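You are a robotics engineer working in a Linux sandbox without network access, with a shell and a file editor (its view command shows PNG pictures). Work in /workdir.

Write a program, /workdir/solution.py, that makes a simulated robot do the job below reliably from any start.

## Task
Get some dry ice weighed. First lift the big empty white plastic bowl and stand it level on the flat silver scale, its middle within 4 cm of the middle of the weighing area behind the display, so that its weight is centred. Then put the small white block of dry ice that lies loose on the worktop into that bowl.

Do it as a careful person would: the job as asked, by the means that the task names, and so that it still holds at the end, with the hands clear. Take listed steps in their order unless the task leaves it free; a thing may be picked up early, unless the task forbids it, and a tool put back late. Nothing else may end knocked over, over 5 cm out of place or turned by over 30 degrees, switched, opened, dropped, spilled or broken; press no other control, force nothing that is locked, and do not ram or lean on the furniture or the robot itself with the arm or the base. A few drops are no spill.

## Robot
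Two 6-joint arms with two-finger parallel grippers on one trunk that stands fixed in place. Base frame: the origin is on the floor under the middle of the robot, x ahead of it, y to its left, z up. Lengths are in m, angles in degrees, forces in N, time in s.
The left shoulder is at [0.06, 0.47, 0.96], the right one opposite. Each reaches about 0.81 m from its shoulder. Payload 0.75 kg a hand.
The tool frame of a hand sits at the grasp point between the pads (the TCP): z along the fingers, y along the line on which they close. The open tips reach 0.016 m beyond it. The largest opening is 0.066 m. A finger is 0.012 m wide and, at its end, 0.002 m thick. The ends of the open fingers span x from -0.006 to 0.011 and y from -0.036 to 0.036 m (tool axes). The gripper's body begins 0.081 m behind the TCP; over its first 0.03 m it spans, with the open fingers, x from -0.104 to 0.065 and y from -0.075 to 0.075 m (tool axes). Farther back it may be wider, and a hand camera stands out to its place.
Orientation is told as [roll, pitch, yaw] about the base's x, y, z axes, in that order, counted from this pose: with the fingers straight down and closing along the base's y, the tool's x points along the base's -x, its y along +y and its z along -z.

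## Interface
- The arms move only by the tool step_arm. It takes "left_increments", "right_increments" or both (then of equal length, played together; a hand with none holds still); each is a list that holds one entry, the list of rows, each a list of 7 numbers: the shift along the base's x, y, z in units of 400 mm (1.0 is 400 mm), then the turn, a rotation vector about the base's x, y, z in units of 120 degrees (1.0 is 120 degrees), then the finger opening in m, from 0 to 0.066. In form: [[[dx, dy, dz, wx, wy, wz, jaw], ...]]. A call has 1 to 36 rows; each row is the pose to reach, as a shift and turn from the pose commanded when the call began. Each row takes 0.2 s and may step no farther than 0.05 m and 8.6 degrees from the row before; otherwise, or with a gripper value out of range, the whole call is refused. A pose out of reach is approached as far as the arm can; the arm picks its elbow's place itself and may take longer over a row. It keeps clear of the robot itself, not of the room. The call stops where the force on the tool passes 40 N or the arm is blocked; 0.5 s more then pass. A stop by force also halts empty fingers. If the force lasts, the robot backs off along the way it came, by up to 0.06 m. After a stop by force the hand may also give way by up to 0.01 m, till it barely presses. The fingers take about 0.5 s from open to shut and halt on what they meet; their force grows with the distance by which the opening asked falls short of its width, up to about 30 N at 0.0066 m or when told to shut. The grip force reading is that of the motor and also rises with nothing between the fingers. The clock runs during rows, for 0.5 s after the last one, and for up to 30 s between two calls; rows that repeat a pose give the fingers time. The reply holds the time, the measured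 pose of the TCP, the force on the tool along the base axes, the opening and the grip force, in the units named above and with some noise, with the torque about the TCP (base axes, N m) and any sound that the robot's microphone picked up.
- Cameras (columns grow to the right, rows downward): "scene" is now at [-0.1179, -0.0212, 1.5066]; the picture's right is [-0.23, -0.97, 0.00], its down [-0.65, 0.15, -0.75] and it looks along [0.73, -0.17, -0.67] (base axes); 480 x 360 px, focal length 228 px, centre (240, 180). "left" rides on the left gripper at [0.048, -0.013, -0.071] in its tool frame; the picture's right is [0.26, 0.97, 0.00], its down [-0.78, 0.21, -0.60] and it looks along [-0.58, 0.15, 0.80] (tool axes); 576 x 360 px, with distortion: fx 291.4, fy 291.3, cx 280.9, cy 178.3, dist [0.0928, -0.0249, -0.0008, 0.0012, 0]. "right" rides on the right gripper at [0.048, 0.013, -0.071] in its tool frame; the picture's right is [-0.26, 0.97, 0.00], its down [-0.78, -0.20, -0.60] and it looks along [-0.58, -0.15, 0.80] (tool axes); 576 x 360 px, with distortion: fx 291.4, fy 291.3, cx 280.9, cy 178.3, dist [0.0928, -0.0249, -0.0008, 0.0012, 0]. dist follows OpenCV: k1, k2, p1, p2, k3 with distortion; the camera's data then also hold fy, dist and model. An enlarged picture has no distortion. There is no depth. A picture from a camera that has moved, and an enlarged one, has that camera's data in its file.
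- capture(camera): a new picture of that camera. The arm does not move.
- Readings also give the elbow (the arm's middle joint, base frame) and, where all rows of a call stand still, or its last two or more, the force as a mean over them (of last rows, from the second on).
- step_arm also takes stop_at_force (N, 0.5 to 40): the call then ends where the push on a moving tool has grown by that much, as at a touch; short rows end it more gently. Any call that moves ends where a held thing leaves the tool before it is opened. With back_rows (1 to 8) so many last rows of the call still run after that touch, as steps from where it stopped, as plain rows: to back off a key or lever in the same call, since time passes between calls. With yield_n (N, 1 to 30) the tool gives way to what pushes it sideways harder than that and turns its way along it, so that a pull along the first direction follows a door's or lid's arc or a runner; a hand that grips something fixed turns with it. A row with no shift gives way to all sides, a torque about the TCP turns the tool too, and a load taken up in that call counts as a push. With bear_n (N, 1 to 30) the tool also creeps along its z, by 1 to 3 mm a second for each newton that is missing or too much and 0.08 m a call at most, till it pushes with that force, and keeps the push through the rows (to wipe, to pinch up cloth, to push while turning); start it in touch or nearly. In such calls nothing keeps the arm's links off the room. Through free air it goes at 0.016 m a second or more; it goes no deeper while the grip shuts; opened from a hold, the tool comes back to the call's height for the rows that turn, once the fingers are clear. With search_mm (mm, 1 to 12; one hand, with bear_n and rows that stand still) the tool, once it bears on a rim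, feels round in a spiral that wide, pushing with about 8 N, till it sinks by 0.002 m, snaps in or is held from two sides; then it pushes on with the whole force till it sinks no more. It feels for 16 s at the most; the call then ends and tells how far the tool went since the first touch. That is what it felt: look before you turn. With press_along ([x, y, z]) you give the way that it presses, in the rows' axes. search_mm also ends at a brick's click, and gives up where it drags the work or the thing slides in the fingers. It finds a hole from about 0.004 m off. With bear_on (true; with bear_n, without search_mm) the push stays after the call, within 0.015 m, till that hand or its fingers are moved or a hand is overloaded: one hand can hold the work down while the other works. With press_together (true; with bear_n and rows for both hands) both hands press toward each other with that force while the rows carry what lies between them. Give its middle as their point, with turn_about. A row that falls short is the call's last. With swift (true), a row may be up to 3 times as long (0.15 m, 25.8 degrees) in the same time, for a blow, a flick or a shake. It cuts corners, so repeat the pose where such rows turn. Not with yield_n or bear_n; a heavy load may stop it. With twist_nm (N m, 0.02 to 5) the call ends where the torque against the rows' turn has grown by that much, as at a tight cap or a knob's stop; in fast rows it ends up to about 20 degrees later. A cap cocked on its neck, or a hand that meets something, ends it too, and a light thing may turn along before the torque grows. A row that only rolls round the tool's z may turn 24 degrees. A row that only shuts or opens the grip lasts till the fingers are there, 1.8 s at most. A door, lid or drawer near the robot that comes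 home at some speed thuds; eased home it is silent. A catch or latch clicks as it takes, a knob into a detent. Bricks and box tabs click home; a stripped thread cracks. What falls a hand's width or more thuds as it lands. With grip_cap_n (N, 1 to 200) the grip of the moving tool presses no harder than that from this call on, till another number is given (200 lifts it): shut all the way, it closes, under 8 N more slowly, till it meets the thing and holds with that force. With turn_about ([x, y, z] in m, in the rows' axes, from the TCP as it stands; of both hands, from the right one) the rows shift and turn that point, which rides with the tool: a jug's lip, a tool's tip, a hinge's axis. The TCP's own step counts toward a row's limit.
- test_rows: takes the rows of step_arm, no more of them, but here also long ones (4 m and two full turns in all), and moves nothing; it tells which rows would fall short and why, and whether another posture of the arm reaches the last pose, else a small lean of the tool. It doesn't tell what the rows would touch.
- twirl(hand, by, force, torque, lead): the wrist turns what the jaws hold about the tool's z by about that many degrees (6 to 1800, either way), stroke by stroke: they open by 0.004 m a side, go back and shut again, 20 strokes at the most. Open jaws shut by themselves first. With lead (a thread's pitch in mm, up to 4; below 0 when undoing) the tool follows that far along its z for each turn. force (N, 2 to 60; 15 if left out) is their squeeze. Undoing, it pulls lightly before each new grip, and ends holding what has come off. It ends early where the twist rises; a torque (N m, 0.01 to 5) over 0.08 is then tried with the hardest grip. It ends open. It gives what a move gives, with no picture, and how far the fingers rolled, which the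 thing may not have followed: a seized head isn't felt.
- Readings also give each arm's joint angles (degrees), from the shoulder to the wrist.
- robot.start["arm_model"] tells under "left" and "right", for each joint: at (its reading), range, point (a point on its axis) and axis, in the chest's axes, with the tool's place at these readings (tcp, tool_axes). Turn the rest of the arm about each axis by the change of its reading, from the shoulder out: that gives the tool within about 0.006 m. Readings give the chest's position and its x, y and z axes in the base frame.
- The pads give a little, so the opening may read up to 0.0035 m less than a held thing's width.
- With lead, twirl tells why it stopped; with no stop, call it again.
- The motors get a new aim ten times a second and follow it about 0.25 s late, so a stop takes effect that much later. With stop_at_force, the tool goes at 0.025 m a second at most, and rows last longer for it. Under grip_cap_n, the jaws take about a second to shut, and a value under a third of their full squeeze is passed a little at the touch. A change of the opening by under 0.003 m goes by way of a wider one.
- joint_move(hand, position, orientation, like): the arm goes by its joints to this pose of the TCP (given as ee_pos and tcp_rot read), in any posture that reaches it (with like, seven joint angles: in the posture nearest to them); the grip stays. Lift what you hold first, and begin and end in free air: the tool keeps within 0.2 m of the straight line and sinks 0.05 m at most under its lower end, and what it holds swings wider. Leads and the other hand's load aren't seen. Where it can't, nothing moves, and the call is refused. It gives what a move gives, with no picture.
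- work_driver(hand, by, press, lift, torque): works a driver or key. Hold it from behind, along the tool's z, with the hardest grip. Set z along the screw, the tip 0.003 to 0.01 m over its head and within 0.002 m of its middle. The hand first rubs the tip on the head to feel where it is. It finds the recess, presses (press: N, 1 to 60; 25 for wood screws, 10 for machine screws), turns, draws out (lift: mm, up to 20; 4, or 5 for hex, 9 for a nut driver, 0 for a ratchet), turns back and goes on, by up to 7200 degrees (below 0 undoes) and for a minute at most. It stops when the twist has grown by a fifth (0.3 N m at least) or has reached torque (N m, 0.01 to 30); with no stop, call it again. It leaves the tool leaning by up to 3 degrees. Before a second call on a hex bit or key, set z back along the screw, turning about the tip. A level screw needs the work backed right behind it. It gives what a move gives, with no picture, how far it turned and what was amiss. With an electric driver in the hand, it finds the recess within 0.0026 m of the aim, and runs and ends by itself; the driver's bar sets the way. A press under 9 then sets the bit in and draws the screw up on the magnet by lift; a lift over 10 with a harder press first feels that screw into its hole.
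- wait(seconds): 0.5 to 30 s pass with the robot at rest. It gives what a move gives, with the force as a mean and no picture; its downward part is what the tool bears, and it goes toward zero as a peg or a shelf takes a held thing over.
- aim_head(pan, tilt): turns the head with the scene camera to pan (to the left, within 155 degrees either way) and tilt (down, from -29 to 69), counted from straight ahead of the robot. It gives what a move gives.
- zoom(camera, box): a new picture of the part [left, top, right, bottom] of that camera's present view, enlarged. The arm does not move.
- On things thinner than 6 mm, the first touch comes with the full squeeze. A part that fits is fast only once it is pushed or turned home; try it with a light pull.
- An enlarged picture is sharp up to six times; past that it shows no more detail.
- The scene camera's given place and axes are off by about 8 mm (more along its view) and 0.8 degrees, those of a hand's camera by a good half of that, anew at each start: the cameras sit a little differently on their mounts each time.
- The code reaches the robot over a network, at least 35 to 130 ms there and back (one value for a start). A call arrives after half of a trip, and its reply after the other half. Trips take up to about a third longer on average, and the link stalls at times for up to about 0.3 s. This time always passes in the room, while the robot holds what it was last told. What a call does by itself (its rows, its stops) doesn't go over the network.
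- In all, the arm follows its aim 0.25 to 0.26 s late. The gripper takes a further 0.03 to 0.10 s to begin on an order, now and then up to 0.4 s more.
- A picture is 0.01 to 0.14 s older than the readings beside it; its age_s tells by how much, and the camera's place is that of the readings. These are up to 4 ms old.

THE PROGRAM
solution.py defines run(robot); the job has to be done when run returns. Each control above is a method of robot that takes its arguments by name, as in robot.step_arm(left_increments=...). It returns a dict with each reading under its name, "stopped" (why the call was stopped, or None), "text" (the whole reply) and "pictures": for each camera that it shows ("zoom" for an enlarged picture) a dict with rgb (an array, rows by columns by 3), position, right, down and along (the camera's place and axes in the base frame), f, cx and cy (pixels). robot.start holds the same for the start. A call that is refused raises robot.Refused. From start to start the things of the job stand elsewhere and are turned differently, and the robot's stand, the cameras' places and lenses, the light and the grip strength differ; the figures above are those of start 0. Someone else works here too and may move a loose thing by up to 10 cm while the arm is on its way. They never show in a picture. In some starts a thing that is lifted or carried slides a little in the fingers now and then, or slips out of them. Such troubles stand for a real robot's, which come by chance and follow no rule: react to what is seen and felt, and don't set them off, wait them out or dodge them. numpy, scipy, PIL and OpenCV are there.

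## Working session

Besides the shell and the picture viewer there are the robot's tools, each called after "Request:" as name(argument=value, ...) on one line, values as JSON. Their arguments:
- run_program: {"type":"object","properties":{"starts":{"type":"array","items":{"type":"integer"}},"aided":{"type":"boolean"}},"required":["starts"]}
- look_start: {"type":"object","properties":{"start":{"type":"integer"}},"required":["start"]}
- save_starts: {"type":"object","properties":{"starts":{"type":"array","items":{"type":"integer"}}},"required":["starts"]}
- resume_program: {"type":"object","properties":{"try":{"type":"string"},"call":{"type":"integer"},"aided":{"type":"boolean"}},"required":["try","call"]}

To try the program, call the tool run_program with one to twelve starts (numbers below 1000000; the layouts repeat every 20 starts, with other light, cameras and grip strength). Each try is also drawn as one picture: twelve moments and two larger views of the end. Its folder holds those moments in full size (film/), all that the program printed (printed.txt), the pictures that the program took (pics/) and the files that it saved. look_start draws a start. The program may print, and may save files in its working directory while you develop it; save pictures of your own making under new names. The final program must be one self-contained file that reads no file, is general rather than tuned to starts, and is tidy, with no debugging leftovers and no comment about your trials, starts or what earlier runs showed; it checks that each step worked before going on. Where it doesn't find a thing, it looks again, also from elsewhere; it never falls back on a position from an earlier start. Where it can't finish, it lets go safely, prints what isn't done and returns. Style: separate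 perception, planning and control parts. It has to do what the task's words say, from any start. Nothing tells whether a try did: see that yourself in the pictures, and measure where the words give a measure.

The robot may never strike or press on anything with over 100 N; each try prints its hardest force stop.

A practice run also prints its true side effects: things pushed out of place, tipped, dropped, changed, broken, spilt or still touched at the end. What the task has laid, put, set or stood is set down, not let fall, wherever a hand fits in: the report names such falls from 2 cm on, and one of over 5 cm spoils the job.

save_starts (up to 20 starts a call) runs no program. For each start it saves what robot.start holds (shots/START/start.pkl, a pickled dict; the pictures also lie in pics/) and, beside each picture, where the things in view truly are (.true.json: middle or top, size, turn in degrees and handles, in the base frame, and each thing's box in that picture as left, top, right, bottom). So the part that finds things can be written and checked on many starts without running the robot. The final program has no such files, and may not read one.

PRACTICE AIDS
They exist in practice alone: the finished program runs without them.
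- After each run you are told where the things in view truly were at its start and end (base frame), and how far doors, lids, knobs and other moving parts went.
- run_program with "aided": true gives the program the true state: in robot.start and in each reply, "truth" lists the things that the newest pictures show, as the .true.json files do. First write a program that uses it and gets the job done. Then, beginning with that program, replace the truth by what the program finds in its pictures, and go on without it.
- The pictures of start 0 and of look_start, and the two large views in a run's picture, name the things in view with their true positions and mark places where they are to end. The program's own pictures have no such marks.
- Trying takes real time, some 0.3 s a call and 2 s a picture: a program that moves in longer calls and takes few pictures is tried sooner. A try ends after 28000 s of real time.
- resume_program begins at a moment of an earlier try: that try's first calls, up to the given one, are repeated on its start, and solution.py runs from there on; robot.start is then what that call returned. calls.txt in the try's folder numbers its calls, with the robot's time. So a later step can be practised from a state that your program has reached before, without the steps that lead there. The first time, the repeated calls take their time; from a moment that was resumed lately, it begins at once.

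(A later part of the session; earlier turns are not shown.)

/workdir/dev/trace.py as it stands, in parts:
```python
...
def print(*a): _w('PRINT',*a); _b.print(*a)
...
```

View /tmp/m146.png

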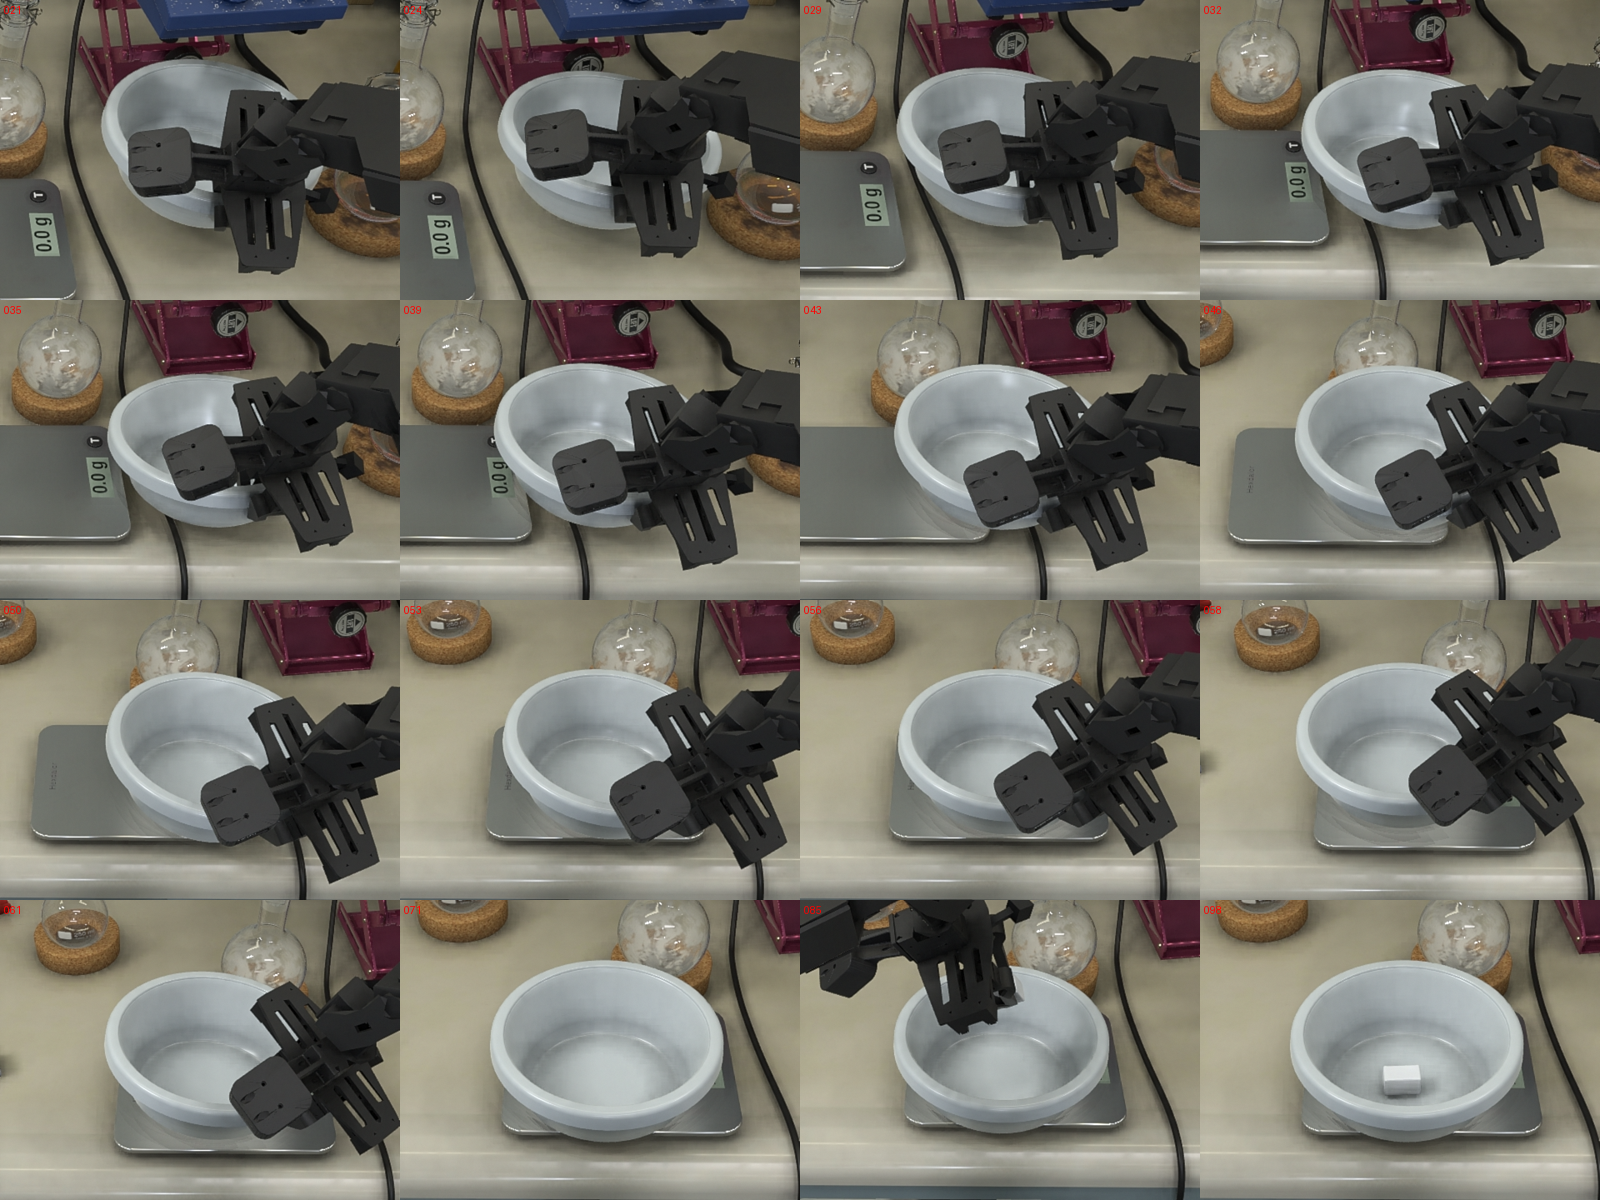

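Request:
run_program(starts=[150,151,152,153,154,155,156,157,158,159])

```text
start 150: the program ran to its end; ended at 113 s after 94 calls; force stops 0; side effects: none; picture: runs/020_start150/film.png
truly, at the start (base frame, m): cooling bowl middle [0.508, -0.231, 0.935], turned -90.0 degrees; digital scale pan top [0.451, 0.028, 0.919], turned 0.0 degrees; dry ice lump middle [0.587, 0.101, 0.911], turned 99.0 degrees; heat dial middle [0.558, -0.234, 1.134], turned to 0.0 degrees (shut 0.0, open 270.0); glass stopper middle [0.501, -0.383, 1.042], turned -102.0 degrees; joint clip middle [0.497, -0.383, 1.039], turned -102.0 degrees; digital scale tare button middle [0.506, -0.076, 0.919], slid to -0.0 (shut 0.0, open 0.002); glass stopper middle [0.604, -0.048, 1.075], turned 110.0 degrees; left hotplate cord middle [0.519, -0.133, 0.891]; digital scale middle [0.451, 0.01, 0.91], turned 0.0 degrees; joint clip middle [0.608, -0.046, 1.071], turned 110.0 degrees; side-arm flask middle [0.522, -0.407, 0.978], turned -102.0 degrees; cork ring middle [0.493, -0.411, 0.915], turned -90.0 degrees; round flask middle [0.603, -0.042, 0.994], turned 110.0 degrees; left hotplate stirrer middle [0.68, -0.236, 1.124], turned -83.0 degrees; left hotplate plug middle [0.318, -0.045, 0.786], turned -90.0 degrees
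truly, at the end (base frame, m): cooling bowl middle [0.451, 0.031, 0.955], turned -42.0 degrees; digital scale pan top [0.451, 0.028, 0.919], turned 0.0 degrees; dry ice lump middle [0.463, 0.009, 0.934], turned 141.0 degrees; glass stopper middle [0.501, -0.383, 1.042], turned -102.0 degrees; joint clip middle [0.497, -0.383, 1.039], turned -102.0 degrees; glass stopper middle [0.487, -0.507, 1.004], turned -156.0 degrees; side-arm flask middle [0.522, -0.407, 0.978], turned -102.0 degrees; side-arm flask middle [0.498, -0.523, 0.947], turned -156.0 degrees; stir dial middle [0.566, -0.301, 1.134], turned to 0.0 degrees (shut 0.0, open 270.0); cork ring middle [0.469, -0.544, 0.915], turned -90.0 degrees; cork ring middle [0.493, -0.411, 0.915], turned -90.0 degrees; flask stopcock middle [0.516, -0.501, 0.937], turned to 0.0 degrees (shut 0.0, open 90.0); heat dial middle [0.558, -0.234, 1.134], turned to 0.0 degrees (shut 0.0, open 270.0); heat dial middle [0.57, -0.595, 1.08], turned to 0.0 degrees (shut 0.0, open 270.0); flask stopcock middle [0.559, -0.425, 0.948], turned to 0.0 degrees (shut 0.0, open 90.0); nitrogen valve middle [0.307, 0.46, 0.752], turned to 0.0 degrees (shut 0.0, open 180.0)
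truly, parts that move: heat dial turns from 0 (shut) to 270 (open) degrees: 0 at the start, 0 to 0 on the way, 0 at the end; digital scale tare button slides from 0 (shut) to 2 (open) mm: -0 at the start, -0 to -0 on the way, -0 at the end; flask stopcock turns from 0 (shut) to 90 (open) degrees: 0 at the start, 0 to 0 on the way, 0 at the end; stir dial turns from 0 (shut) to 270 (open) degrees: 0 at the start, 0 to 0 on the way, 0 at the end; nitrogen valve turns from 0 (shut) to 180 (open) degrees: 0 at the start, 0 to 0 on the way, 0 at the end; stir dial turns from 0 (shut) to 270 (open) degrees: 0 at the start, 0 to 0 on the way, 0 at the end; heat dial turns from 0 (shut) to 270 (open) degrees: 0 at the start, 0 to 0 on the way, 0 at the end; heat dial turns from 0 (shut) to 270 (open) degrees: 0 at the start, 0 to 0 on the way, 0 at the end
Done: the bowl stands centred on the scale, with the dry ice in it.

start 151: the program ran to its end; ended at 108 s after 94 calls; force stops 0; side effects: none; picture: runs/020_start151/film.png
truly, at the start (base frame, m): cooling bowl middle [0.408, -0.081, 0.935], turned -90.0 degrees; digital scale pan top [0.351, 0.178, 0.919], turned 0.0 degrees; dry ice lump middle [0.493, 0.289, 0.911], turned -14.0 degrees; heat dial middle [0.47, -0.445, 1.08], turned to 0.0 degrees (shut 0.0, open 270.0); stir dial middle [0.468, -0.513, 1.08], turned to 0.0 degrees (shut 0.0, open 270.0); glass stopper middle [0.387, -0.357, 1.004], turned -156.0 degrees; side-arm flask middle [0.398, -0.373, 0.947], turned -156.0 degrees; cork ring middle [0.369, -0.394, 0.915], turned -90.0 degrees; digital scale middle [0.351, 0.16, 0.91], turned 0.0 degrees; glass stopper middle [0.504, 0.103, 1.075], turned 110.0 degrees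; joint clip middle [0.508, 0.104, 1.071], turned 110.0 degrees; gold jack knob middle [0.495, -0.455, 0.964], turned to -0.9 degrees (shut 0.0, open 360.0); flask stopcock middle [0.416, -0.351, 0.937], turned to 0.0 degrees (shut 0.0, open 90.0); glass stopper middle [0.401, -0.233, 1.042], turned -102.0 degrees; joint clip middle [0.397, -0.233, 1.039], turned -102.0 degrees; jack crossbar middle [0.507, -0.456, 0.964], slid to -0.0 (shut -0.2, open 0.2)
truly, at the end (base frame, m): cooling bowl middle [0.336, 0.183, 0.955], turned -86.0 degrees; digital scale pan top [0.351, 0.178, 0.919], turned 0.0 degrees; dry ice lump middle [0.346, 0.182, 0.934], turned -41.0 degrees; glass stopper middle [0.387, -0.357, 1.004], turned -156.0 degrees; heat dial middle [0.47, -0.445, 1.08], turned to 0.0 degrees (shut 0.0, open 270.0); stir dial middle [0.468, -0.513, 1.08], turned to 0.0 degrees (shut 0.0, open 270.0); side-arm flask middle [0.398, -0.373, 0.947], turned -156.0 degrees; cork ring middle [0.369, -0.394, 0.915], turned -90.0 degrees; joint clip middle [0.397, -0.233, 1.039], turned -102.0 degrees; glass stopper middle [0.401, -0.233, 1.042], turned -102.0 degrees; flask stopcock middle [0.416, -0.351, 0.937], turned to 0.0 degrees (shut 0.0, open 90.0); side-arm flask middle [0.422, -0.257, 0.978], turned -102.0 degrees; gold jack knob middle [0.495, -0.455, 0.964], turned to -0.9 degrees (shut 0.0, open 360.0); jack crossbar middle [0.507, -0.456, 0.964], slid to -0.0 (shut -0.2, open 0.2); cork ring middle [0.393, -0.26, 0.915], turned -90.0 degrees; flask stopcock middle [0.46, -0.275, 0.948], turned to 0.0 degrees (shut 0.0, open 90.0)
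truly, parts that move: heat dial turns from 0 (shut) to 270 (open) degrees: 0 at the start, 0 to 0 on the way, 0 at the end; stir dial turns from 0 (shut) to 270 (open) degrees: 0 at the start, 0 to 0 on the way, 0 at the end; gold jack knob turns from 0 (shut) to 360 (open) degrees: -0.9 at the start, -0.9 to -0.9 on the way, -0.9 at the end; flask stopcock turns from 0 (shut) to 90 (open) degrees: 0 at the start, 0 to 0 on the way, 0 at the end; jack crossbar slides from -200 (shut) to 200 (open) mm: -0 at the start, -0 to -0 on the way, -0 at the end; gold jack platform slides from -52 (shut) to 108 (open) mm: -0 at the start, -0 to -0 on the way, -0 at the end; stir dial turns from 0 (shut) to 270 (open) degrees: 0 at the start, 0 to 0 on the way, 0 at the end; stir dial turns from 0 (shut) to 270 (open) degrees: 0 at the start, 0 to 0 on the way, 0 at the end
Done: the bowl stands centred on the scale, with the dry ice in it.

start 152: the program ran to its end; ended at 86 s after 71 calls; force stops 0; side effects: none; picture: runs/020_start152/film.png
truly, at the start (base frame, m): cooling bowl middle [0.408, -0.281, 0.935], turned -90.0 degrees; digital scale pan top [0.351, -0.022, 0.919], turned 0.0 degrees; dry ice lump middle [0.383, 0.112, 0.911], turned 84.0 degrees; heat dial middle [0.458, -0.284, 1.134], turned to 0.0 degrees (shut 0.0, open 270.0); stir dial middle [0.466, -0.351, 1.134], turned to 0.0 degrees (shut 0.0, open 270.0); hotplate power switch middle [0.528, -0.204, 1.101], turned to -11.0 degrees (shut -11.0, open 11.0); glass stopper middle [0.401, -0.433, 1.042], turned -102.0 degrees; glass stopper middle [0.504, -0.097, 1.075], turned 110.0 degrees; joint clip middle [0.508, -0.096, 1.071], turned 110.0 degrees; left hotplate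 cord middle [0.419, -0.183, 0.891]; digital scale middle [0.351, -0.04, 0.91], turned 0.0 degrees; left hotplate stirrer middle [0.58, -0.286, 1.124], turned -83.0 degrees; round flask middle [0.503, -0.092, 0.994], turned 110.0 degrees; side-arm flask middle [0.422, -0.457, 0.978], turned -102.0 degrees; pink jack knob middle [0.556, -0.287, 0.991], turned to -0.9 degrees (shut 0.0, open 360.0); jack crossbar middle [0.567, -0.286, 0.991], slid to -0.0 (shut -0.2, open 0.2)
truly, at the end (base frame, m): cooling bowl middle [0.347, -0.02, 0.955], turned -47.0 degrees; digital scale pan top [0.351, -0.022, 0.919], turned 0.0 degrees; dry ice lump middle [0.335, -0.02, 0.934], turned -18.0 degrees; glass stopper middle [0.401, -0.433, 1.042], turned -102.0 degrees; joint clip middle [0.397, -0.433, 1.039], turned -102.0 degrees; glass stopper middle [0.387, -0.557, 1.004], turned -156.0 degrees; stir dial middle [0.466, -0.351, 1.134], turned to 0.0 degrees (shut 0.0, open 270.0); side-arm flask middle [0.422, -0.457, 0.978], turned -102.0 degrees; heat dial middle [0.458, -0.284, 1.134], turned to 0.0 degrees (shut 0.0, open 270.0); side-arm flask middle [0.398, -0.573, 0.947], turned -156.0 degrees; cork ring middle [0.393, -0.46, 0.915], turned -90.0 degrees; flask stopcock middle [0.416, -0.551, 0.937], turned to 0.0 degrees (shut 0.0, open 90.0); flask stopcock middle [0.46, -0.475, 0.948], turned to 0.0 degrees (shut 0.0, open 90.0); cork ring middle [0.369, -0.594, 0.915], turned -90.0 degrees; heat dial middle [0.47, -0.645, 1.08], turned to 0.0 degrees (shut 0.0, open 270.0); hotplate power switch middle [0.551, -0.577, 1.047], turned to -11.0 degrees (shut -11.0, open 11.0)
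truly, parts that move: heat dial turns from 0 (shut) to 270 (open) degrees: 0 at the start, 0 to 0 on the way, 0 at the end; stir dial turns from 0 (shut) to 270 (open) degrees: 0 at the start, 0 to 0 on the way, 0 at the end; hotplate power switch turns from -11 (shut) to 11 (open) degrees: -11 at the start, -11 to -11 on the way, -11 at the end; pink jack knob turns from 0 (shut) to 360 (open) degrees: -0.9 at the start, -0.9 to -0.9 on the way, -0.9 at the end; jack crossbar slides from -200 (shut) to 200 (open) mm: -0 at the start, -0 to -0 on the way, -0 at the end; flask stopcock turns from 0 (shut) to 90 (open) degrees: 0 at the start, 0 to 0 on the way, 0 at the end; hotplate power switch turns from -11 (shut) to 11 (open) degrees: -11 at the start, -11 to -11 on the way, -11 at the end; hotplate power switch turns from -11 (shut) to 11 (open) degrees: -11 at the start, -11 to -11 on the way, -11 at the end
Done: the bowl stands centred on the scale, with the dry ice in it.

start 153: the program ran to its end; ended at 90 s after 76 calls; force stops 0; side effects: none; picture: runs/020_start153/film.png
truly, at the start (base frame, m): cooling bowl middle [0.458, -0.231, 0.935], turned -90.0 degrees; digital scale pan top [0.401, 0.028, 0.919], turned 0.0 degrees; dry ice lump middle [0.482, 0.265, 0.911], turned -118.0 degrees; heat dial middle [0.508, -0.234, 1.134], turned to 0.0 degrees (shut 0.0, open 270.0); digital scale middle [0.401, 0.01, 0.91], turned 0.0 degrees; stir dial middle [0.516, -0.301, 1.134], turned to 0.0 degrees (shut 0.0, open 270.0); digital scale tare button middle [0.456, -0.076, 0.919], slid to -0.0 (shut 0.0, open 0.002); glass stopper middle [0.554, -0.047, 1.075], turned 110.0 degrees; joint clip middle [0.558, -0.046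, 1.071], turned 110.0 degrees; glass stopper middle [0.451, -0.383, 1.042], turned -102.0 degrees; left hotplate cord middle [0.469, -0.133, 0.891]; joint clip middle [0.447, -0.383, 1.039], turned -102.0 degrees; round flask middle [0.553, -0.042, 0.994], turned 110.0 degrees; left hotplate plug middle [0.268, -0.045, 0.786], turned -90.0 degrees; left hotplate stirrer middle [0.63, -0.236, 1.124], turned -83.0 degrees; cork ring middle [0.553, -0.04, 0.915], turned -90.0 degrees
truly, at the end (base frame, m): cooling bowl middle [0.381, 0.023, 0.955], turned -30.0 degrees; digital scale pan top [0.401, 0.028, 0.919], turned 0.0 degrees; dry ice lump middle [0.377, 0.033, 0.935], turned -140.0 degrees; glass stopper middle [0.451, -0.383, 1.042], turned -102.0 degrees; joint clip middle [0.447, -0.383, 1.039], turned -102.0 degrees; glass stopper middle [0.437, -0.507, 1.004], turned -156.0 degrees; side-arm flask middle [0.472, -0.407, 0.978], turned -102.0 degrees; side-arm flask middle [0.448, -0.523, 0.947], turned -156.0 degrees; stir dial middle [0.516, -0.301, 1.134], turned to 0.0 degrees (shut 0.0, open 270.0); cork ring middle [0.443, -0.41, 0.915], turned -90.0 degrees; cork ring middle [0.419, -0.544, 0.915], turned -90.0 degrees; flask stopcock middle [0.466, -0.501, 0.937], turned to 0.0 degrees (shut 0.0, open 90.0); heat dial middle [0.508, -0.234, 1.134], turned to 0.0 degrees (shut 0.0, open 270.0); heat dial middle [0.52, -0.595, 1.08], turned to 0.0 degrees (shut 0.0, open 270.0); flask stopcock middle [0.51, -0.425, 0.948], turned to 0.0 degrees (shut 0.0, open 90.0); stir dial middle [0.518, -0.663, 1.08], turned to 0.0 degrees (shut 0.0, open 270.0)
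truly, parts that move: heat dial turns from 0 (shut) to 270 (open) degrees: 0 at the start, 0 to 0 on the way, 0 at the end; stir dial turns from 0 (shut) to 270 (open) degrees: 0 at the start, 0 to 0 on the way, 0 at the end; digital scale tare button slides from 0 (shut) to 2 (open) mm: -0 at the start, -0 to -0 on the way, -0 at the end; stir dial turns from 0 (shut) to 270 (open) degrees: 0 at the start, 0 to 0 on the way, 0 at the end; flask stopcock turns from 0 (shut) to 90 (open) degrees: 0 at the start, 0 to 0 on the way, 0 at the end; heat dial turns from 0 (shut) to 270 (open) degrees: 0 at the start, 0 to 0 on the way, 0 at the end; heat dial turns from 0 (shut) to 270 (open) degrees: 0 at the start, 0 to 0 on the way, 0 at the end; stir dial turns from 0 (shut) to 270 (open) degrees: 0 at the start, 0 to 0 on the way, 0 at the end
Done: the bowl stands centred on the scale, with the dry ice in it.

start 154: the program ran to its end; ended at 79 s after 72 calls; force stops 0; side effects: none; picture: runs/020_start154/film.png
truly, at the start (base frame, m): cooling bowl middle [0.458, -0.231, 0.935], turned -90.0 degrees; digital scale pan top [0.401, 0.028, 0.919], turned 0.0 degrees; dry ice lump middle [0.371, 0.184, 0.911], turned -123.0 degrees; heat dial middle [0.508, -0.234, 1.134], turned to 0.0 degrees (shut 0.0, open 270.0); stir dial middle [0.516, -0.301, 1.134], turned to 0.0 degrees (shut 0.0, open 270.0); glass stopper middle [0.451, -0.383, 1.042], turned -102.0 degrees; joint clip middle [0.447, -0.383, 1.039], turned -102.0 degrees; hotplate power switch middle [0.578, -0.155, 1.101], turned to -11.0 degrees (shut -11.0, open 11.0); glass stopper middle [0.554, -0.048, 1.075], turned 110.0 degrees; left hotplate stirrer middle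 [0.63, -0.236, 1.124], turned -83.0 degrees; side-arm flask middle [0.472, -0.407, 0.978], turned -102.0 degrees; left hotplate cord middle [0.469, -0.133, 0.891]; digital scale middle [0.401, 0.01, 0.91], turned 0.0 degrees; round flask middle [0.553, -0.042, 0.994], turned 110.0 degrees; pink jack knob middle [0.606, -0.238, 0.991], turned to -0.9 degrees (shut 0.0, open 360.0); cork ring middle [0.443, -0.411, 0.915], turned -90.0 degrees
truly, at the end (base frame, m): cooling bowl middle [0.396, 0.033, 0.955], turned -49.0 degrees; digital scale pan top [0.401, 0.028, 0.919], turned 0.0 degrees; dry ice lump middle [0.391, 0.037, 0.934], turned -111.0 degrees; glass stopper middle [0.451, -0.383, 1.042], turned -102.0 degrees; joint clip middle [0.447, -0.383, 1.039], turned -102.0 degrees; glass stopper middle [0.437, -0.507, 1.004], turned -156.0 degrees; side-arm flask middle [0.472, -0.407, 0.978], turned -102.0 degrees; side-arm flask middle [0.448, -0.523, 0.947], turned -156.0 degrees; stir dial middle [0.516, -0.301, 1.134], turned to 0.0 degrees (shut 0.0, open 270.0); cork ring middle [0.443, -0.411, 0.915], turned -90.0 degrees; cork ring middle [0.419, -0.544, 0.915], turned -90.0 degrees; flask stopcock middle [0.466, -0.501, 0.937], turned to 0.0 degrees (shut 0.0, open 90.0); heat dial middle [0.52, -0.595, 1.08], turned to 0.0 degrees (shut 0.0, open 270.0); heat dial middle [0.508, -0.234, 1.134], turned to 0.0 degrees (shut 0.0, open 270.0); flask stopcock middle [0.509, -0.425, 0.948], turned to 0.0 degrees (shut 0.0, open 90.0); stir dial middle [0.518, -0.663, 1.08], turned to 0.0 degrees (shut 0.0, open 270.0)
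truly, parts that move: heat dial turns from 0 (shut) to 270 (open) degrees: 0 at the start, 0 to 0 on the way, 0 at the end; stir dial turns from 0 (shut) to 270 (open) degrees: 0 at the start, 0 to 0 on the way, 0 at the end; hotplate power switch turns from -11 (shut) to 11 (open) degrees: -11 at the start, -11 to -11 on the way, -11 at the end; pink jack knob turns from 0 (shut) to 360 (open) degrees: -0.9 at the start, -0.9 to -0.9 on the way, -0.9 at the end; flask stopcock turns from 0 (shut) to 90 (open) degrees: 0 at the start, 0 to 0 on the way, 0 at the end; heat dial turns from 0 (shut) to 270 (open) degrees: 0 at the start, 0 to 0 on the way, 0 at the end; heat dial turns from 0 (shut) to 270 (open) degrees: 0 at the start, 0 to 0 on the way, 0 at the end; nitrogen valve turns from 0 (shut) to 180 (open) degrees: 0 at the start, 0 to 0 on the way, 0 at the end
Done: the bowl stands centred on the scale, with the dry ice in it.

start 155: the program ran to its end; ended at 79 s after 68 calls; force stops 0; side effects: none; picture: runs/020_start155/film.png
truly, at the start (base frame, m): cooling bowl middle [0.408, -0.231, 0.935], turned -90.0 degrees; digital scale pan top [0.351, 0.028, 0.919], turned 0.0 degrees; dry ice lump middle [0.396, 0.238, 0.911], turned 163.0 degrees; stir dial middle [0.466, -0.301, 1.134], turned to 0.0 degrees (shut 0.0, open 270.0); glass stopper middle [0.504, -0.047, 1.075], turned 110.0 degrees; joint clip middle [0.508, -0.046, 1.071], turned 110.0 degrees; digital scale tare button middle [0.406, -0.076, 0.919], slid to -0.0 (shut 0.0, open 0.002); digital scale middle [0.351, 0.01, 0.91], turned 0.0 degrees; glass stopper middle [0.401, -0.383, 1.042], turned -102.0 degrees; left hotplate cord middle [0.419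, -0.133, 0.891]; joint clip middle [0.397, -0.383, 1.039], turned -102.0 degrees; round flask middle [0.503, -0.042, 0.994], turned 110.0 degrees; left hotplate stirrer middle [0.58, -0.236, 1.124], turned -83.0 degrees; cork ring middle [0.503, -0.04, 0.915], turned -90.0 degrees; pink jack knob middle [0.556, -0.237, 0.991], turned to -0.9 degrees (shut 0.0, open 360.0); side-arm flask middle [0.422, -0.407, 0.978], turned -102.0 degrees
truly, at the end (base frame, m): cooling bowl middle [0.344, 0.029, 0.955], turned -48.0 degrees; digital scale pan top [0.351, 0.028, 0.919], turned 0.0 degrees; dry ice lump middle [0.353, 0.027, 0.934], turned 141.0 degrees; glass stopper middle [0.401, -0.383, 1.042], turned -102.0 degrees; joint clip middle [0.397, -0.383, 1.039], turned -102.0 degrees; glass stopper middle [0.387, -0.507, 1.004], turned -156.0 degrees; side-arm flask middle [0.422, -0.407, 0.978], turned -102.0 degrees; stir dial middle [0.466, -0.301, 1.134], turned to 0.0 degrees (shut 0.0, open 270.0); side-arm flask middle [0.398, -0.523, 0.947], turned -156.0 degrees; heat dial middle [0.458, -0.234, 1.134], turned to 0.0 degrees (shut 0.0, open 270.0); heat dial middle [0.47, -0.595, 1.08], turned to 0.0 degrees (shut 0.0, open 270.0); cork ring middle [0.393, -0.41, 0.915], turned -90.0 degrees; flask stopcock middle [0.416, -0.501, 0.937], turned to 0.0 degrees (shut 0.0, open 90.0); cork ring middle [0.369, -0.544, 0.915], turned -90.0 degrees; flask stopcock middle [0.46, -0.425, 0.948], turned to 0.0 degrees (shut 0.0, open 90.0); hotplate power switch middle [0.551, -0.527, 1.047], turned to -11.0 degrees (shut -11.0, open 11.0)
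truly, parts that move: stir dial turns from 0 (shut) to 270 (open) degrees: 0 at the start, 0 to 0 on the way, 0 at the end; digital scale tare button slides from 0 (shut) to 2 (open) mm: -0 at the start, -0 to -0 on the way, -0 at the end; pink jack knob turns from 0 (shut) to 360 (open) degrees: -0.9 at the start, -0.9 to -0.9 on the way, -0.9 at the end; stir dial turns from 0 (shut) to 270 (open) degrees: 0 at the start, 0 to 0 on the way, 0 at the end; flask stopcock turns from 0 (shut) to 90 (open) degrees: 0 at the start, 0 to 0 on the way, 0 at the end; flask stopcock turns from 0 (shut) to 90 (open) degrees: 0 at the start, 0 to 0 on the way, 0 at the end; stir dial turns from 0 (shut) to 270 (open) degrees: 0 at the start, 0 to 0 on the way, 0 at the end; gold jack knob turns from 0 (shut) to 360 (open) degrees: -0.9 at the start, -0.9 to -0.9 on the way, -0.9 at the end
Done: the bowl stands centred on the scale, with the dry ice in it.

start 156: the program ran to its end; ended at 87 s after 72 calls; force stops 0; side effects: none; picture: runs/020_start156/film.png
truly, at the start (base frame, m): cooling bowl middle [0.408, -0.281, 0.935], turned -90.0 degrees; digital scale pan top [0.351, -0.022, 0.919], turned 0.0 degrees; dry ice lump middle [0.332, 0.112, 0.911], turned -108.0 degrees; heat dial middle [0.458, -0.284, 1.134], turned to 0.0 degrees (shut 0.0, open 270.0); stir dial middle [0.466, -0.351, 1.134], turned to 0.0 degrees (shut 0.0, open 270.0); hotplate power switch middle [0.528, -0.204, 1.101], turned to -11.0 degrees (shut -11.0, open 11.0); glass stopper middle [0.504, -0.097, 1.075], turned 110.0 degrees; joint clip middle [0.508, -0.096, 1.071], turned 110.0 degrees; glass stopper middle [0.401, -0.433, 1.042], turned -102.0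 degrees; digital scale tare button middle [0.406, -0.126, 0.919], slid to -0.0 (shut 0.0, open 0.002); joint clip middle [0.397, -0.433, 1.039], turned -102.0 degrees; left hotplate cord middle [0.419, -0.183, 0.891]; digital scale middle [0.351, -0.04, 0.91], turned 0.0 degrees; round flask middle [0.503, -0.092, 0.994], turned 110.0 degrees; left hotplate stirrer middle [0.58, -0.286, 1.124], turned -83.0 degrees; pink jack knob middle [0.556, -0.287, 0.991], turned to -0.9 degrees (shut 0.0, open 360.0)
truly, at the end (base frame, m): cooling bowl middle [0.338, -0.03, 0.955], turned -48.0 degrees; digital scale pan top [0.351, -0.022, 0.919], turned 0.0 degrees; dry ice lump middle [0.334, -0.039, 0.934], turned 170.0 degrees; glass stopper middle [0.401, -0.433, 1.042], turned -102.0 degrees; joint clip middle [0.397, -0.433, 1.039], turned -102.0 degrees; stir dial middle [0.466, -0.351, 1.134], turned to 0.0 degrees (shut 0.0, open 270.0); glass stopper middle [0.387, -0.557, 1.004], turned -156.0 degrees; side-arm flask middle [0.422, -0.457, 0.978], turned -102.0 degrees; heat dial middle [0.458, -0.284, 1.134], turned to 0.0 degrees (shut 0.0, open 270.0); side-arm flask middle [0.398, -0.573, 0.947], turned -156.0 degrees; cork ring middle [0.393, -0.46, 0.915], turned -90.0 degrees; flask stopcock middle [0.416, -0.551, 0.937], turned to 0.0 degrees (shut 0.0, open 90.0); flask stopcock middle [0.46, -0.475, 0.948], turned to 0.0 degrees (shut 0.0, open 90.0); cork ring middle [0.369, -0.594, 0.915], turned -90.0 degrees; heat dial middle [0.47, -0.645, 1.08], turned to 0.0 degrees (shut 0.0, open 270.0); hotplate power switch middle [0.551, -0.577, 1.047], turned to -11.0 degrees (shut -11.0, open 11.0)
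truly, parts that move: heat dial turns from 0 (shut) to 270 (open) degrees: 0 at the start, 0 to 0 on the way, 0 at the end; stir dial turns from 0 (shut) to 270 (open) degrees: 0 at the start, 0 to 0 on the way, 0 at the end; hotplate power switch turns from -11 (shut) to 11 (open) degrees: -11 at the start, -11 to -11 on the way, -11 at the end; digital scale tare button slides from 0 (shut) to 2 (open) mm: -0 at the start, -0 to -0 on the way, -0 at the end; pink jack knob turns from 0 (shut) to 360 (open) degrees: -0.9 at the start, -0.9 to -0.9 on the way, -0.9 at the end; heat dial turns from 0 (shut) to 270 (open) degrees: 0 at the start, 0 to 0 on the way, 0 at the end; flask stopcock turns from 0 (shut) to 90 (open) degrees: 0 at the start, 0 to 0 on the way, 0 at the end; heat dial turns from 0 (shut) to 270 (open) degrees: 0 at the start, 0 to 0 on the way, 0 at the end
Done: the bowl stands centred on the scale, with the dry ice in it.

start 157: the program ran to its end; ended at 93 s after 73 calls; force stops 0; side effects: none; picture: runs/020_start157/film.png
truly, at the start (base frame, m): cooling bowl middle [0.458, -0.281, 0.935], turned -90.0 degrees; digital scale pan top [0.401, -0.022, 0.919], turned 0.0 degrees; dry ice lump middle [0.372, 0.263, 0.911], turned -103.0 degrees; heat dial middle [0.508, -0.284, 1.134], turned to 0.0 degrees (shut 0.0, open 270.0); glass stopper middle [0.554, -0.097, 1.075], turned 110.0 degrees; hotplate power switch middle [0.578, -0.204, 1.101], turned to -11.0 degrees (shut -11.0, open 11.0); joint clip middle [0.558, -0.096, 1.071], turned 110.0 degrees; digital scale tare button middle [0.456, -0.126, 0.919], slid to -0.0 (shut 0.0, open 0.002); glass stopper middle [0.451, -0.433, 1.042], turned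 -102.0 degrees; joint clip middle [0.447, -0.433, 1.039], turned -102.0 degrees; digital scale middle [0.401, -0.04, 0.91], turned 0.0 degrees; left hotplate cord middle [0.469, -0.183, 0.891]; round flask middle [0.553, -0.092, 0.994], turned 110.0 degrees; left hotplate stirrer middle [0.63, -0.286, 1.124], turned -83.0 degrees; side-arm flask middle [0.472, -0.457, 0.978], turned -102.0 degrees; pink jack knob middle [0.606, -0.287, 0.991], turned to -0.9 degrees (shut 0.0, open 360.0)
truly, at the end (base frame, m): cooling bowl middle [0.384, -0.023, 0.955], turned -45.0 degrees; digital scale pan top [0.401, -0.022, 0.919], turned 0.0 degrees; dry ice lump middle [0.381, -0.041, 0.934], turned -139.0 degrees; glass stopper middle [0.451, -0.433, 1.042], turned -102.0 degrees; joint clip middle [0.447, -0.433, 1.039], turned -102.0 degrees; glass stopper middle [0.437, -0.557, 1.004], turned -156.0 degrees; stir dial middle [0.516, -0.351, 1.134], turned to 0.0 degrees (shut 0.0, open 270.0); side-arm flask middle [0.472, -0.457, 0.978], turned -102.0 degrees; heat dial middle [0.508, -0.284, 1.134], turned to 0.0 degrees (shut 0.0, open 270.0); side-arm flask middle [0.448, -0.573, 0.947], turned -156.0 degrees; cork ring middle [0.443, -0.46, 0.915], turned -90.0 degrees; flask stopcock middle [0.466, -0.551, 0.937], turned to 0.0 degrees (shut 0.0, open 90.0); cork ring middle [0.419, -0.594, 0.915], turned -90.0 degrees; flask stopcock middle [0.51, -0.475, 0.948], turned to 0.0 degrees (shut 0.0, open 90.0); heat dial middle [0.52, -0.645, 1.08], turned to 0.0 degrees (shut 0.0, open 270.0); stir dial middle [0.518, -0.713, 1.08], turned to 0.0 degrees (shut 0.0, open 270.0)
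truly, parts that move: heat dial turns from 0 (shut) to 270 (open) degrees: 0 at the start, 0 to 0 on the way, 0 at the end; hotplate power switch turns from -11 (shut) to 11 (open) degrees: -11 at the start, -11 to -11 on the way, -11 at the end; digital scale tare button slides from 0 (shut) to 2 (open) mm: -0 at the start, -0 to -0 on the way, -0 at the end; pink jack knob turns from 0 (shut) to 360 (open) degrees: -0.9 at the start, -0.9 to -0.9 on the way, -0.9 at the end; heat dial turns from 0 (shut) to 270 (open) degrees: 0 at the start, 0 to 0 on the way, 0 at the end; flask stopcock turns from 0 (shut) to 90 (open) degrees: 0 at the start, 0 to 0 on the way, 0 at the end; heat dial turns from 0 (shut) to 270 (open) degrees: 0 at the start, 0 to 0 on the way, 0 at the end; nitrogen valve turns from 0 (shut) to 180 (open) degrees: 0 at the start, 0 to 0 on the way, 0 at the end
Done: the bowl stands centred on the scale, with the dry ice in it.

start 158: the program ran to its end; ended at 88 s after 78 calls; force stops 0; side effects: none; picture: runs/020_start158/film.png
truly, at the start (base frame, m): cooling bowl middle [0.508, -0.231, 0.935], turned -90.0 degrees; digital scale pan top [0.451, 0.028, 0.919], turned 0.0 degrees; dry ice lump middle [0.498, 0.298, 0.911], turned -113.0 degrees; heat dial middle [0.558, -0.234, 1.134], turned to 0.0 degrees (shut 0.0, open 270.0); digital scale middle [0.451, 0.01, 0.91], turned 0.0 degrees; digital scale tare button middle [0.506, -0.076, 0.919], slid to -0.0 (shut 0.0, open 0.002); glass stopper middle [0.604, -0.048, 1.075], turned 110.0 degrees; joint clip middle [0.608, -0.046, 1.071], turned 110.0 degrees; left hotplate cord middle [0.519, -0.133, 0.891]; left hotplate plug middle [0.318,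 -0.045, 0.786], turned -90.0 degrees; glass stopper middle [0.501, -0.383, 1.042], turned -102.0 degrees; joint clip middle [0.497, -0.383, 1.039], turned -102.0 degrees; round flask middle [0.603, -0.042, 0.994], turned 110.0 degrees; cork ring middle [0.603, -0.04, 0.915], turned -90.0 degrees; side-arm flask middle [0.522, -0.407, 0.978], turned -102.0 degrees; left hotplate stirrer middle [0.68, -0.236, 1.124], turned -83.0 degrees
truly, at the end (base frame, m): cooling bowl middle [0.453, 0.034, 0.955], turned -43.0 degrees; digital scale pan top [0.451, 0.028, 0.919], turned 0.0 degrees; dry ice lump middle [0.448, 0.031, 0.934], turned -76.0 degrees; glass stopper middle [0.501, -0.383, 1.042], turned -102.0 degrees; joint clip middle [0.497, -0.383, 1.039], turned -102.0 degrees; glass stopper middle [0.487, -0.507, 1.004], turned -156.0 degrees; side-arm flask middle [0.522, -0.407, 0.978], turned -102.0 degrees; side-arm flask middle [0.498, -0.523, 0.947], turned -156.0 degrees; stir dial middle [0.566, -0.301, 1.134], turned to 0.0 degrees (shut 0.0, open 270.0); cork ring middle [0.469, -0.544, 0.915], turned -90.0 degrees; cork ring middle [0.493, -0.411, 0.915], turned -90.0 degrees; flask stopcock middle [0.516, -0.501, 0.937], turned to 0.0 degrees (shut 0.0, open 90.0); heat dial middle [0.57, -0.595, 1.08], turned to 0.0 degrees (shut 0.0, open 270.0); heat dial middle [0.558, -0.234, 1.134], turned to 0.0 degrees (shut 0.0, open 270.0); flask stopcock middle [0.559, -0.425, 0.948], turned to 0.0 degrees (shut 0.0, open 90.0); stir dial middle [0.568, -0.663, 1.08], turned to 0.0 degrees (shut 0.0, open 270.0)
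truly, parts that move: heat dial turns from 0 (shut) to 270 (open) degrees: 0 at the start, 0 to 0 on the way, 0 at the end; digital scale tare button slides from 0 (shut) to 2 (open) mm: -0 at the start, -0 to -0 on the way, -0 at the end; heat dial turns from 0 (shut) to 270 (open) degrees: 0 at the start, 0 to 0 on the way, 0 at the end; heat dial turns from 0 (shut) to 270 (open) degrees: 0 at the start, 0 to 0 on the way, 0 at the end; stir dial turns from 0 (shut) to 270 (open) degrees: 0 at the start, 0 to 0 on the way, 0 at the end; nitrogen valve turns from 0 (shut) to 180 (open) degrees: 0 at the start, 0 to 0 on the way, 0 at the end; stir dial turns from 0 (shut) to 270 (open) degrees: 0 at the start, 0 to 0 on the way, 0 at the end; flask stopcock turns from 0 (shut) to 90 (open) degrees: 0 at the start, 0 to 0 on the way, 0 at the end
Done: the bowl stands centred on the scale, with the dry ice in it.

start 159: the program ran to its end; ended at 89 s after 75 calls; force stops 0; side effects: none; picture: runs/020_start159/film.png
truly, at the start (base frame, m): cooling bowl middle [0.458, -0.281, 0.935], turned -90.0 degrees; digital scale pan top [0.401, -0.022, 0.919], turned 0.0 degrees; dry ice lump middle [0.45, 0.187, 0.911], turned -31.0 degrees; heat dial middle [0.508, -0.284, 1.134], turned to 0.0 degrees (shut 0.0, open 270.0); glass stopper middle [0.451, -0.433, 1.042], turned -102.0 degrees; joint clip middle [0.447, -0.433, 1.039], turned -102.0 degrees; digital scale middle [0.401, -0.04, 0.91], turned 0.0 degrees; digital scale tare button middle [0.456, -0.126, 0.919], slid to -0.0 (shut 0.0, open 0.002); glass stopper middle [0.554, -0.097, 1.075], turned 110.0 degrees; joint clip middle [0.558, -0.096, 1.071], turned 110.0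 degrees; left hotplate cord middle [0.469, -0.183, 0.891]; side-arm flask middle [0.472, -0.457, 0.978], turned -102.0 degrees; round flask middle [0.553, -0.092, 0.994], turned 110.0 degrees; left hotplate stirrer middle [0.63, -0.286, 1.124], turned -83.0 degrees; cork ring middle [0.443, -0.46, 0.915], turned -90.0 degrees; pink jack knob middle [0.606, -0.287, 0.991], turned to -0.9 degrees (shut 0.0, open 360.0)
truly, at the end (base frame, m): cooling bowl middle [0.38, -0.027, 0.955], turned -42.0 degrees; digital scale pan top [0.401, -0.022, 0.919], turned 0.0 degrees; dry ice lump middle [0.378, -0.01, 0.935], turned 25.0 degrees; glass stopper middle [0.451, -0.433, 1.042], turned -102.0 degrees; joint clip middle [0.447, -0.433, 1.039], turned -102.0 degrees; glass stopper middle [0.437, -0.557, 1.004], turned -156.0 degrees; stir dial middle [0.516, -0.351, 1.134], turned to 0.0 degrees (shut 0.0, open 270.0); side-arm flask middle [0.472, -0.457, 0.978], turned -102.0 degrees; heat dial middle [0.508, -0.284, 1.134], turned to 0.0 degrees (shut 0.0, open 270.0); side-arm flask middle [0.448, -0.573, 0.947], turned -156.0 degrees; cork ring middle [0.443, -0.46, 0.915], turned -90.0 degrees; flask stopcock middle [0.466, -0.551, 0.937], turned to 0.0 degrees (shut 0.0, open 90.0); cork ring middle [0.419, -0.594, 0.915], turned -90.0 degrees; flask stopcock middle [0.51, -0.475, 0.948], turned to 0.0 degrees (shut 0.0, open 90.0); heat dial middle [0.52, -0.645, 1.08], turned to 0.0 degrees (shut 0.0, open 270.0); stir dial middle [0.518, -0.713, 1.08], turned to 0.0 degrees (shut 0.0, open 270.0)
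truly, parts that move: heat dial turns from 0 (shut) to 270 (open) degrees: 0 at the start, 0 to 0 on the way, 0 at the end; digital scale tare button slides from 0 (shut) to 2 (open) mm: -0 at the start, -0 to -0 on the way, -0 at the end; pink jack knob turns from 0 (shut) to 360 (open) degrees: -0.9 at the start, -0.9 to -0.9 on the way, -0.9 at the end; heat dial turns from 0 (shut) to 270 (open) degrees: 0 at the start, 0 to 0 on the way, 0 at the end; flask stopcock turns from 0 (shut) to 90 (open) degrees: 0 at the start, 0 to 0 on the way, 0 at the end; flask stopcock turns from 0 (shut) to 90 (open) degrees: 0 at the start, 0 to 0 on the way, 0 at the end; heat dial turns from 0 (shut) to 270 (open) degrees: 0 at the start, 0 to 0 on the way, 0 at the end; stir dial turns from 0 (shut) to 270 (open) degrees: 0 at the start, 0 to 0 on the way, 0 at the end
Done: the bowl stands centred on the scale, with the dry ice in it.
```

```bash
cd /workdir && md5sum solution.py solution_final_v5.py && cat runs/019_start*/printed.txt runs/020_start*/printed.txt | sort | uniq -c && python - <<'E'
import numpy as np
ends={140:(.395,.031,.401,.028),141:(.39,.026,.401,.028),142:(.346,.08,.351,.078),143:(.34,.079,.351,.078),144:(.387,-.026,.401,-.022),
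145:(.444,.031,.451,.028),146:(.425,-.025,.451,-.022),147:(.436,-.028,.451,-.022),148:(.346,-.021,.351,-.022),149:(.395,.029,.401,.028),
150:(.451,.031,.451,.028),151:(.336,.183,.351,.178),152:(.347,-.02,.351,-.022),153:(.381,.023,.401,.028),154:(.396,.033,.401,.028),
155:(.344,.029,.351,.028),156:(.338,-.03,.351,-.022),157:(.384,-.023,.401,-.022),158:(.453,.034,.451,.028),159:(.38,-.027,.401,-.022)}
print({k:round(1000*float(np.hypot(a-c,b-d))) for k,(a,b,c,d) in ends.items()})
from PIL import Image, ImageDraw
import glob
runs=['019_start148','020_start150','020_start151']
W,H=266,200
im=Image.new('RGB',(6*W,6*H))
for r,run in enumerate(runs):
    for i,f in enumerate(sorted(glob.glob(f'runs/{run}/film/*.png'))[:12]):
        p=Image.open(f).convert('RGB'); w,h=p.size
        p=p.crop((int(.12*w),int(.15*h),int(.82*w),int(.8*h))).resize((W,H))
        ImageDraw.Draw(p).text((4,4),run[-3:]+' '+f.split('_')[-1][:-4],fill=(255,0,0))
        im.paste(p,((i%6)*W,(2*r+i//6)*H))
im.save('/tmp/long3.png')
E
```

```text
84992d4480e83b972be0f115f596c197  solution.py
84992d4480e83b972be0f115f596c197  solution_final_v5.py
     20 Done: the bowl stands centred on the scale, with the dry ice in it.
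{140: 7, 141: 11, 142: 5, 143: 11, 144: 15, 145: 8, 146: 26, 147: 16, 148: 5, 149: 6, 150: 3, 151: 16, 152: 4, 153: 21, 154: 7, 155: 7, 156: 15, 157: 17, 158: 6, 159: 22}
```

View /tmp/long3.png

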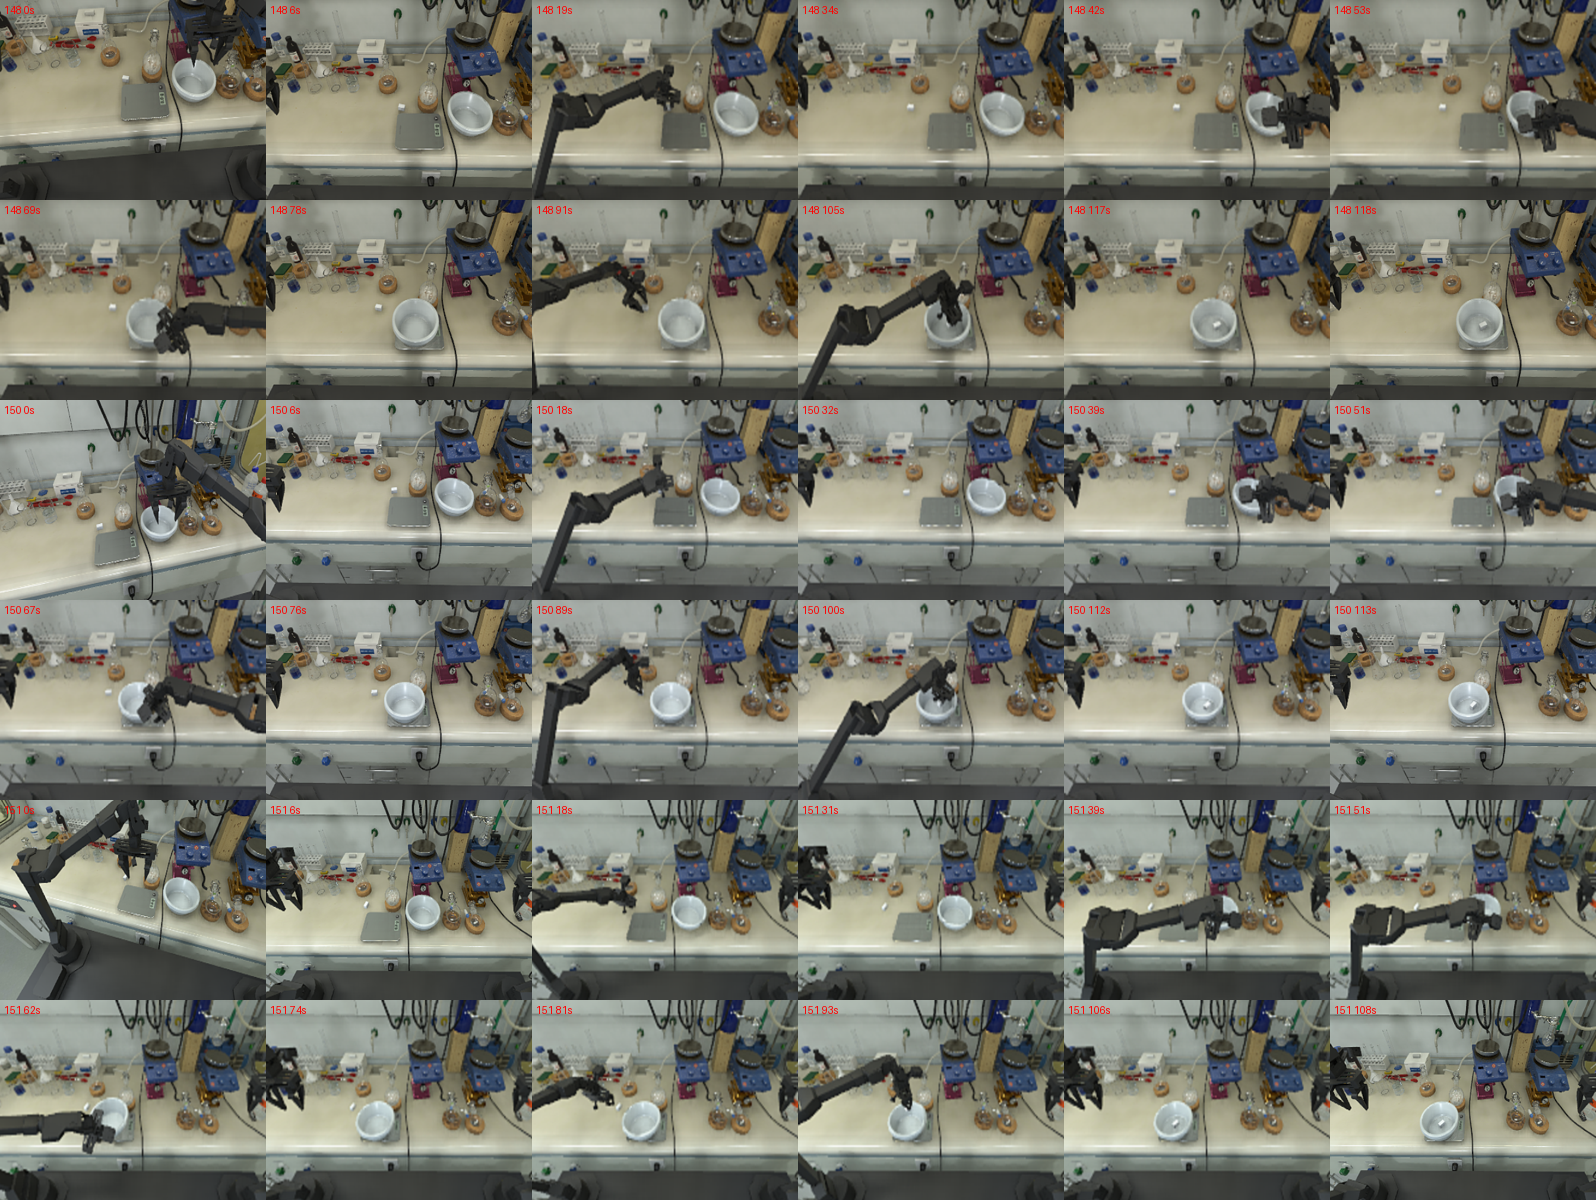

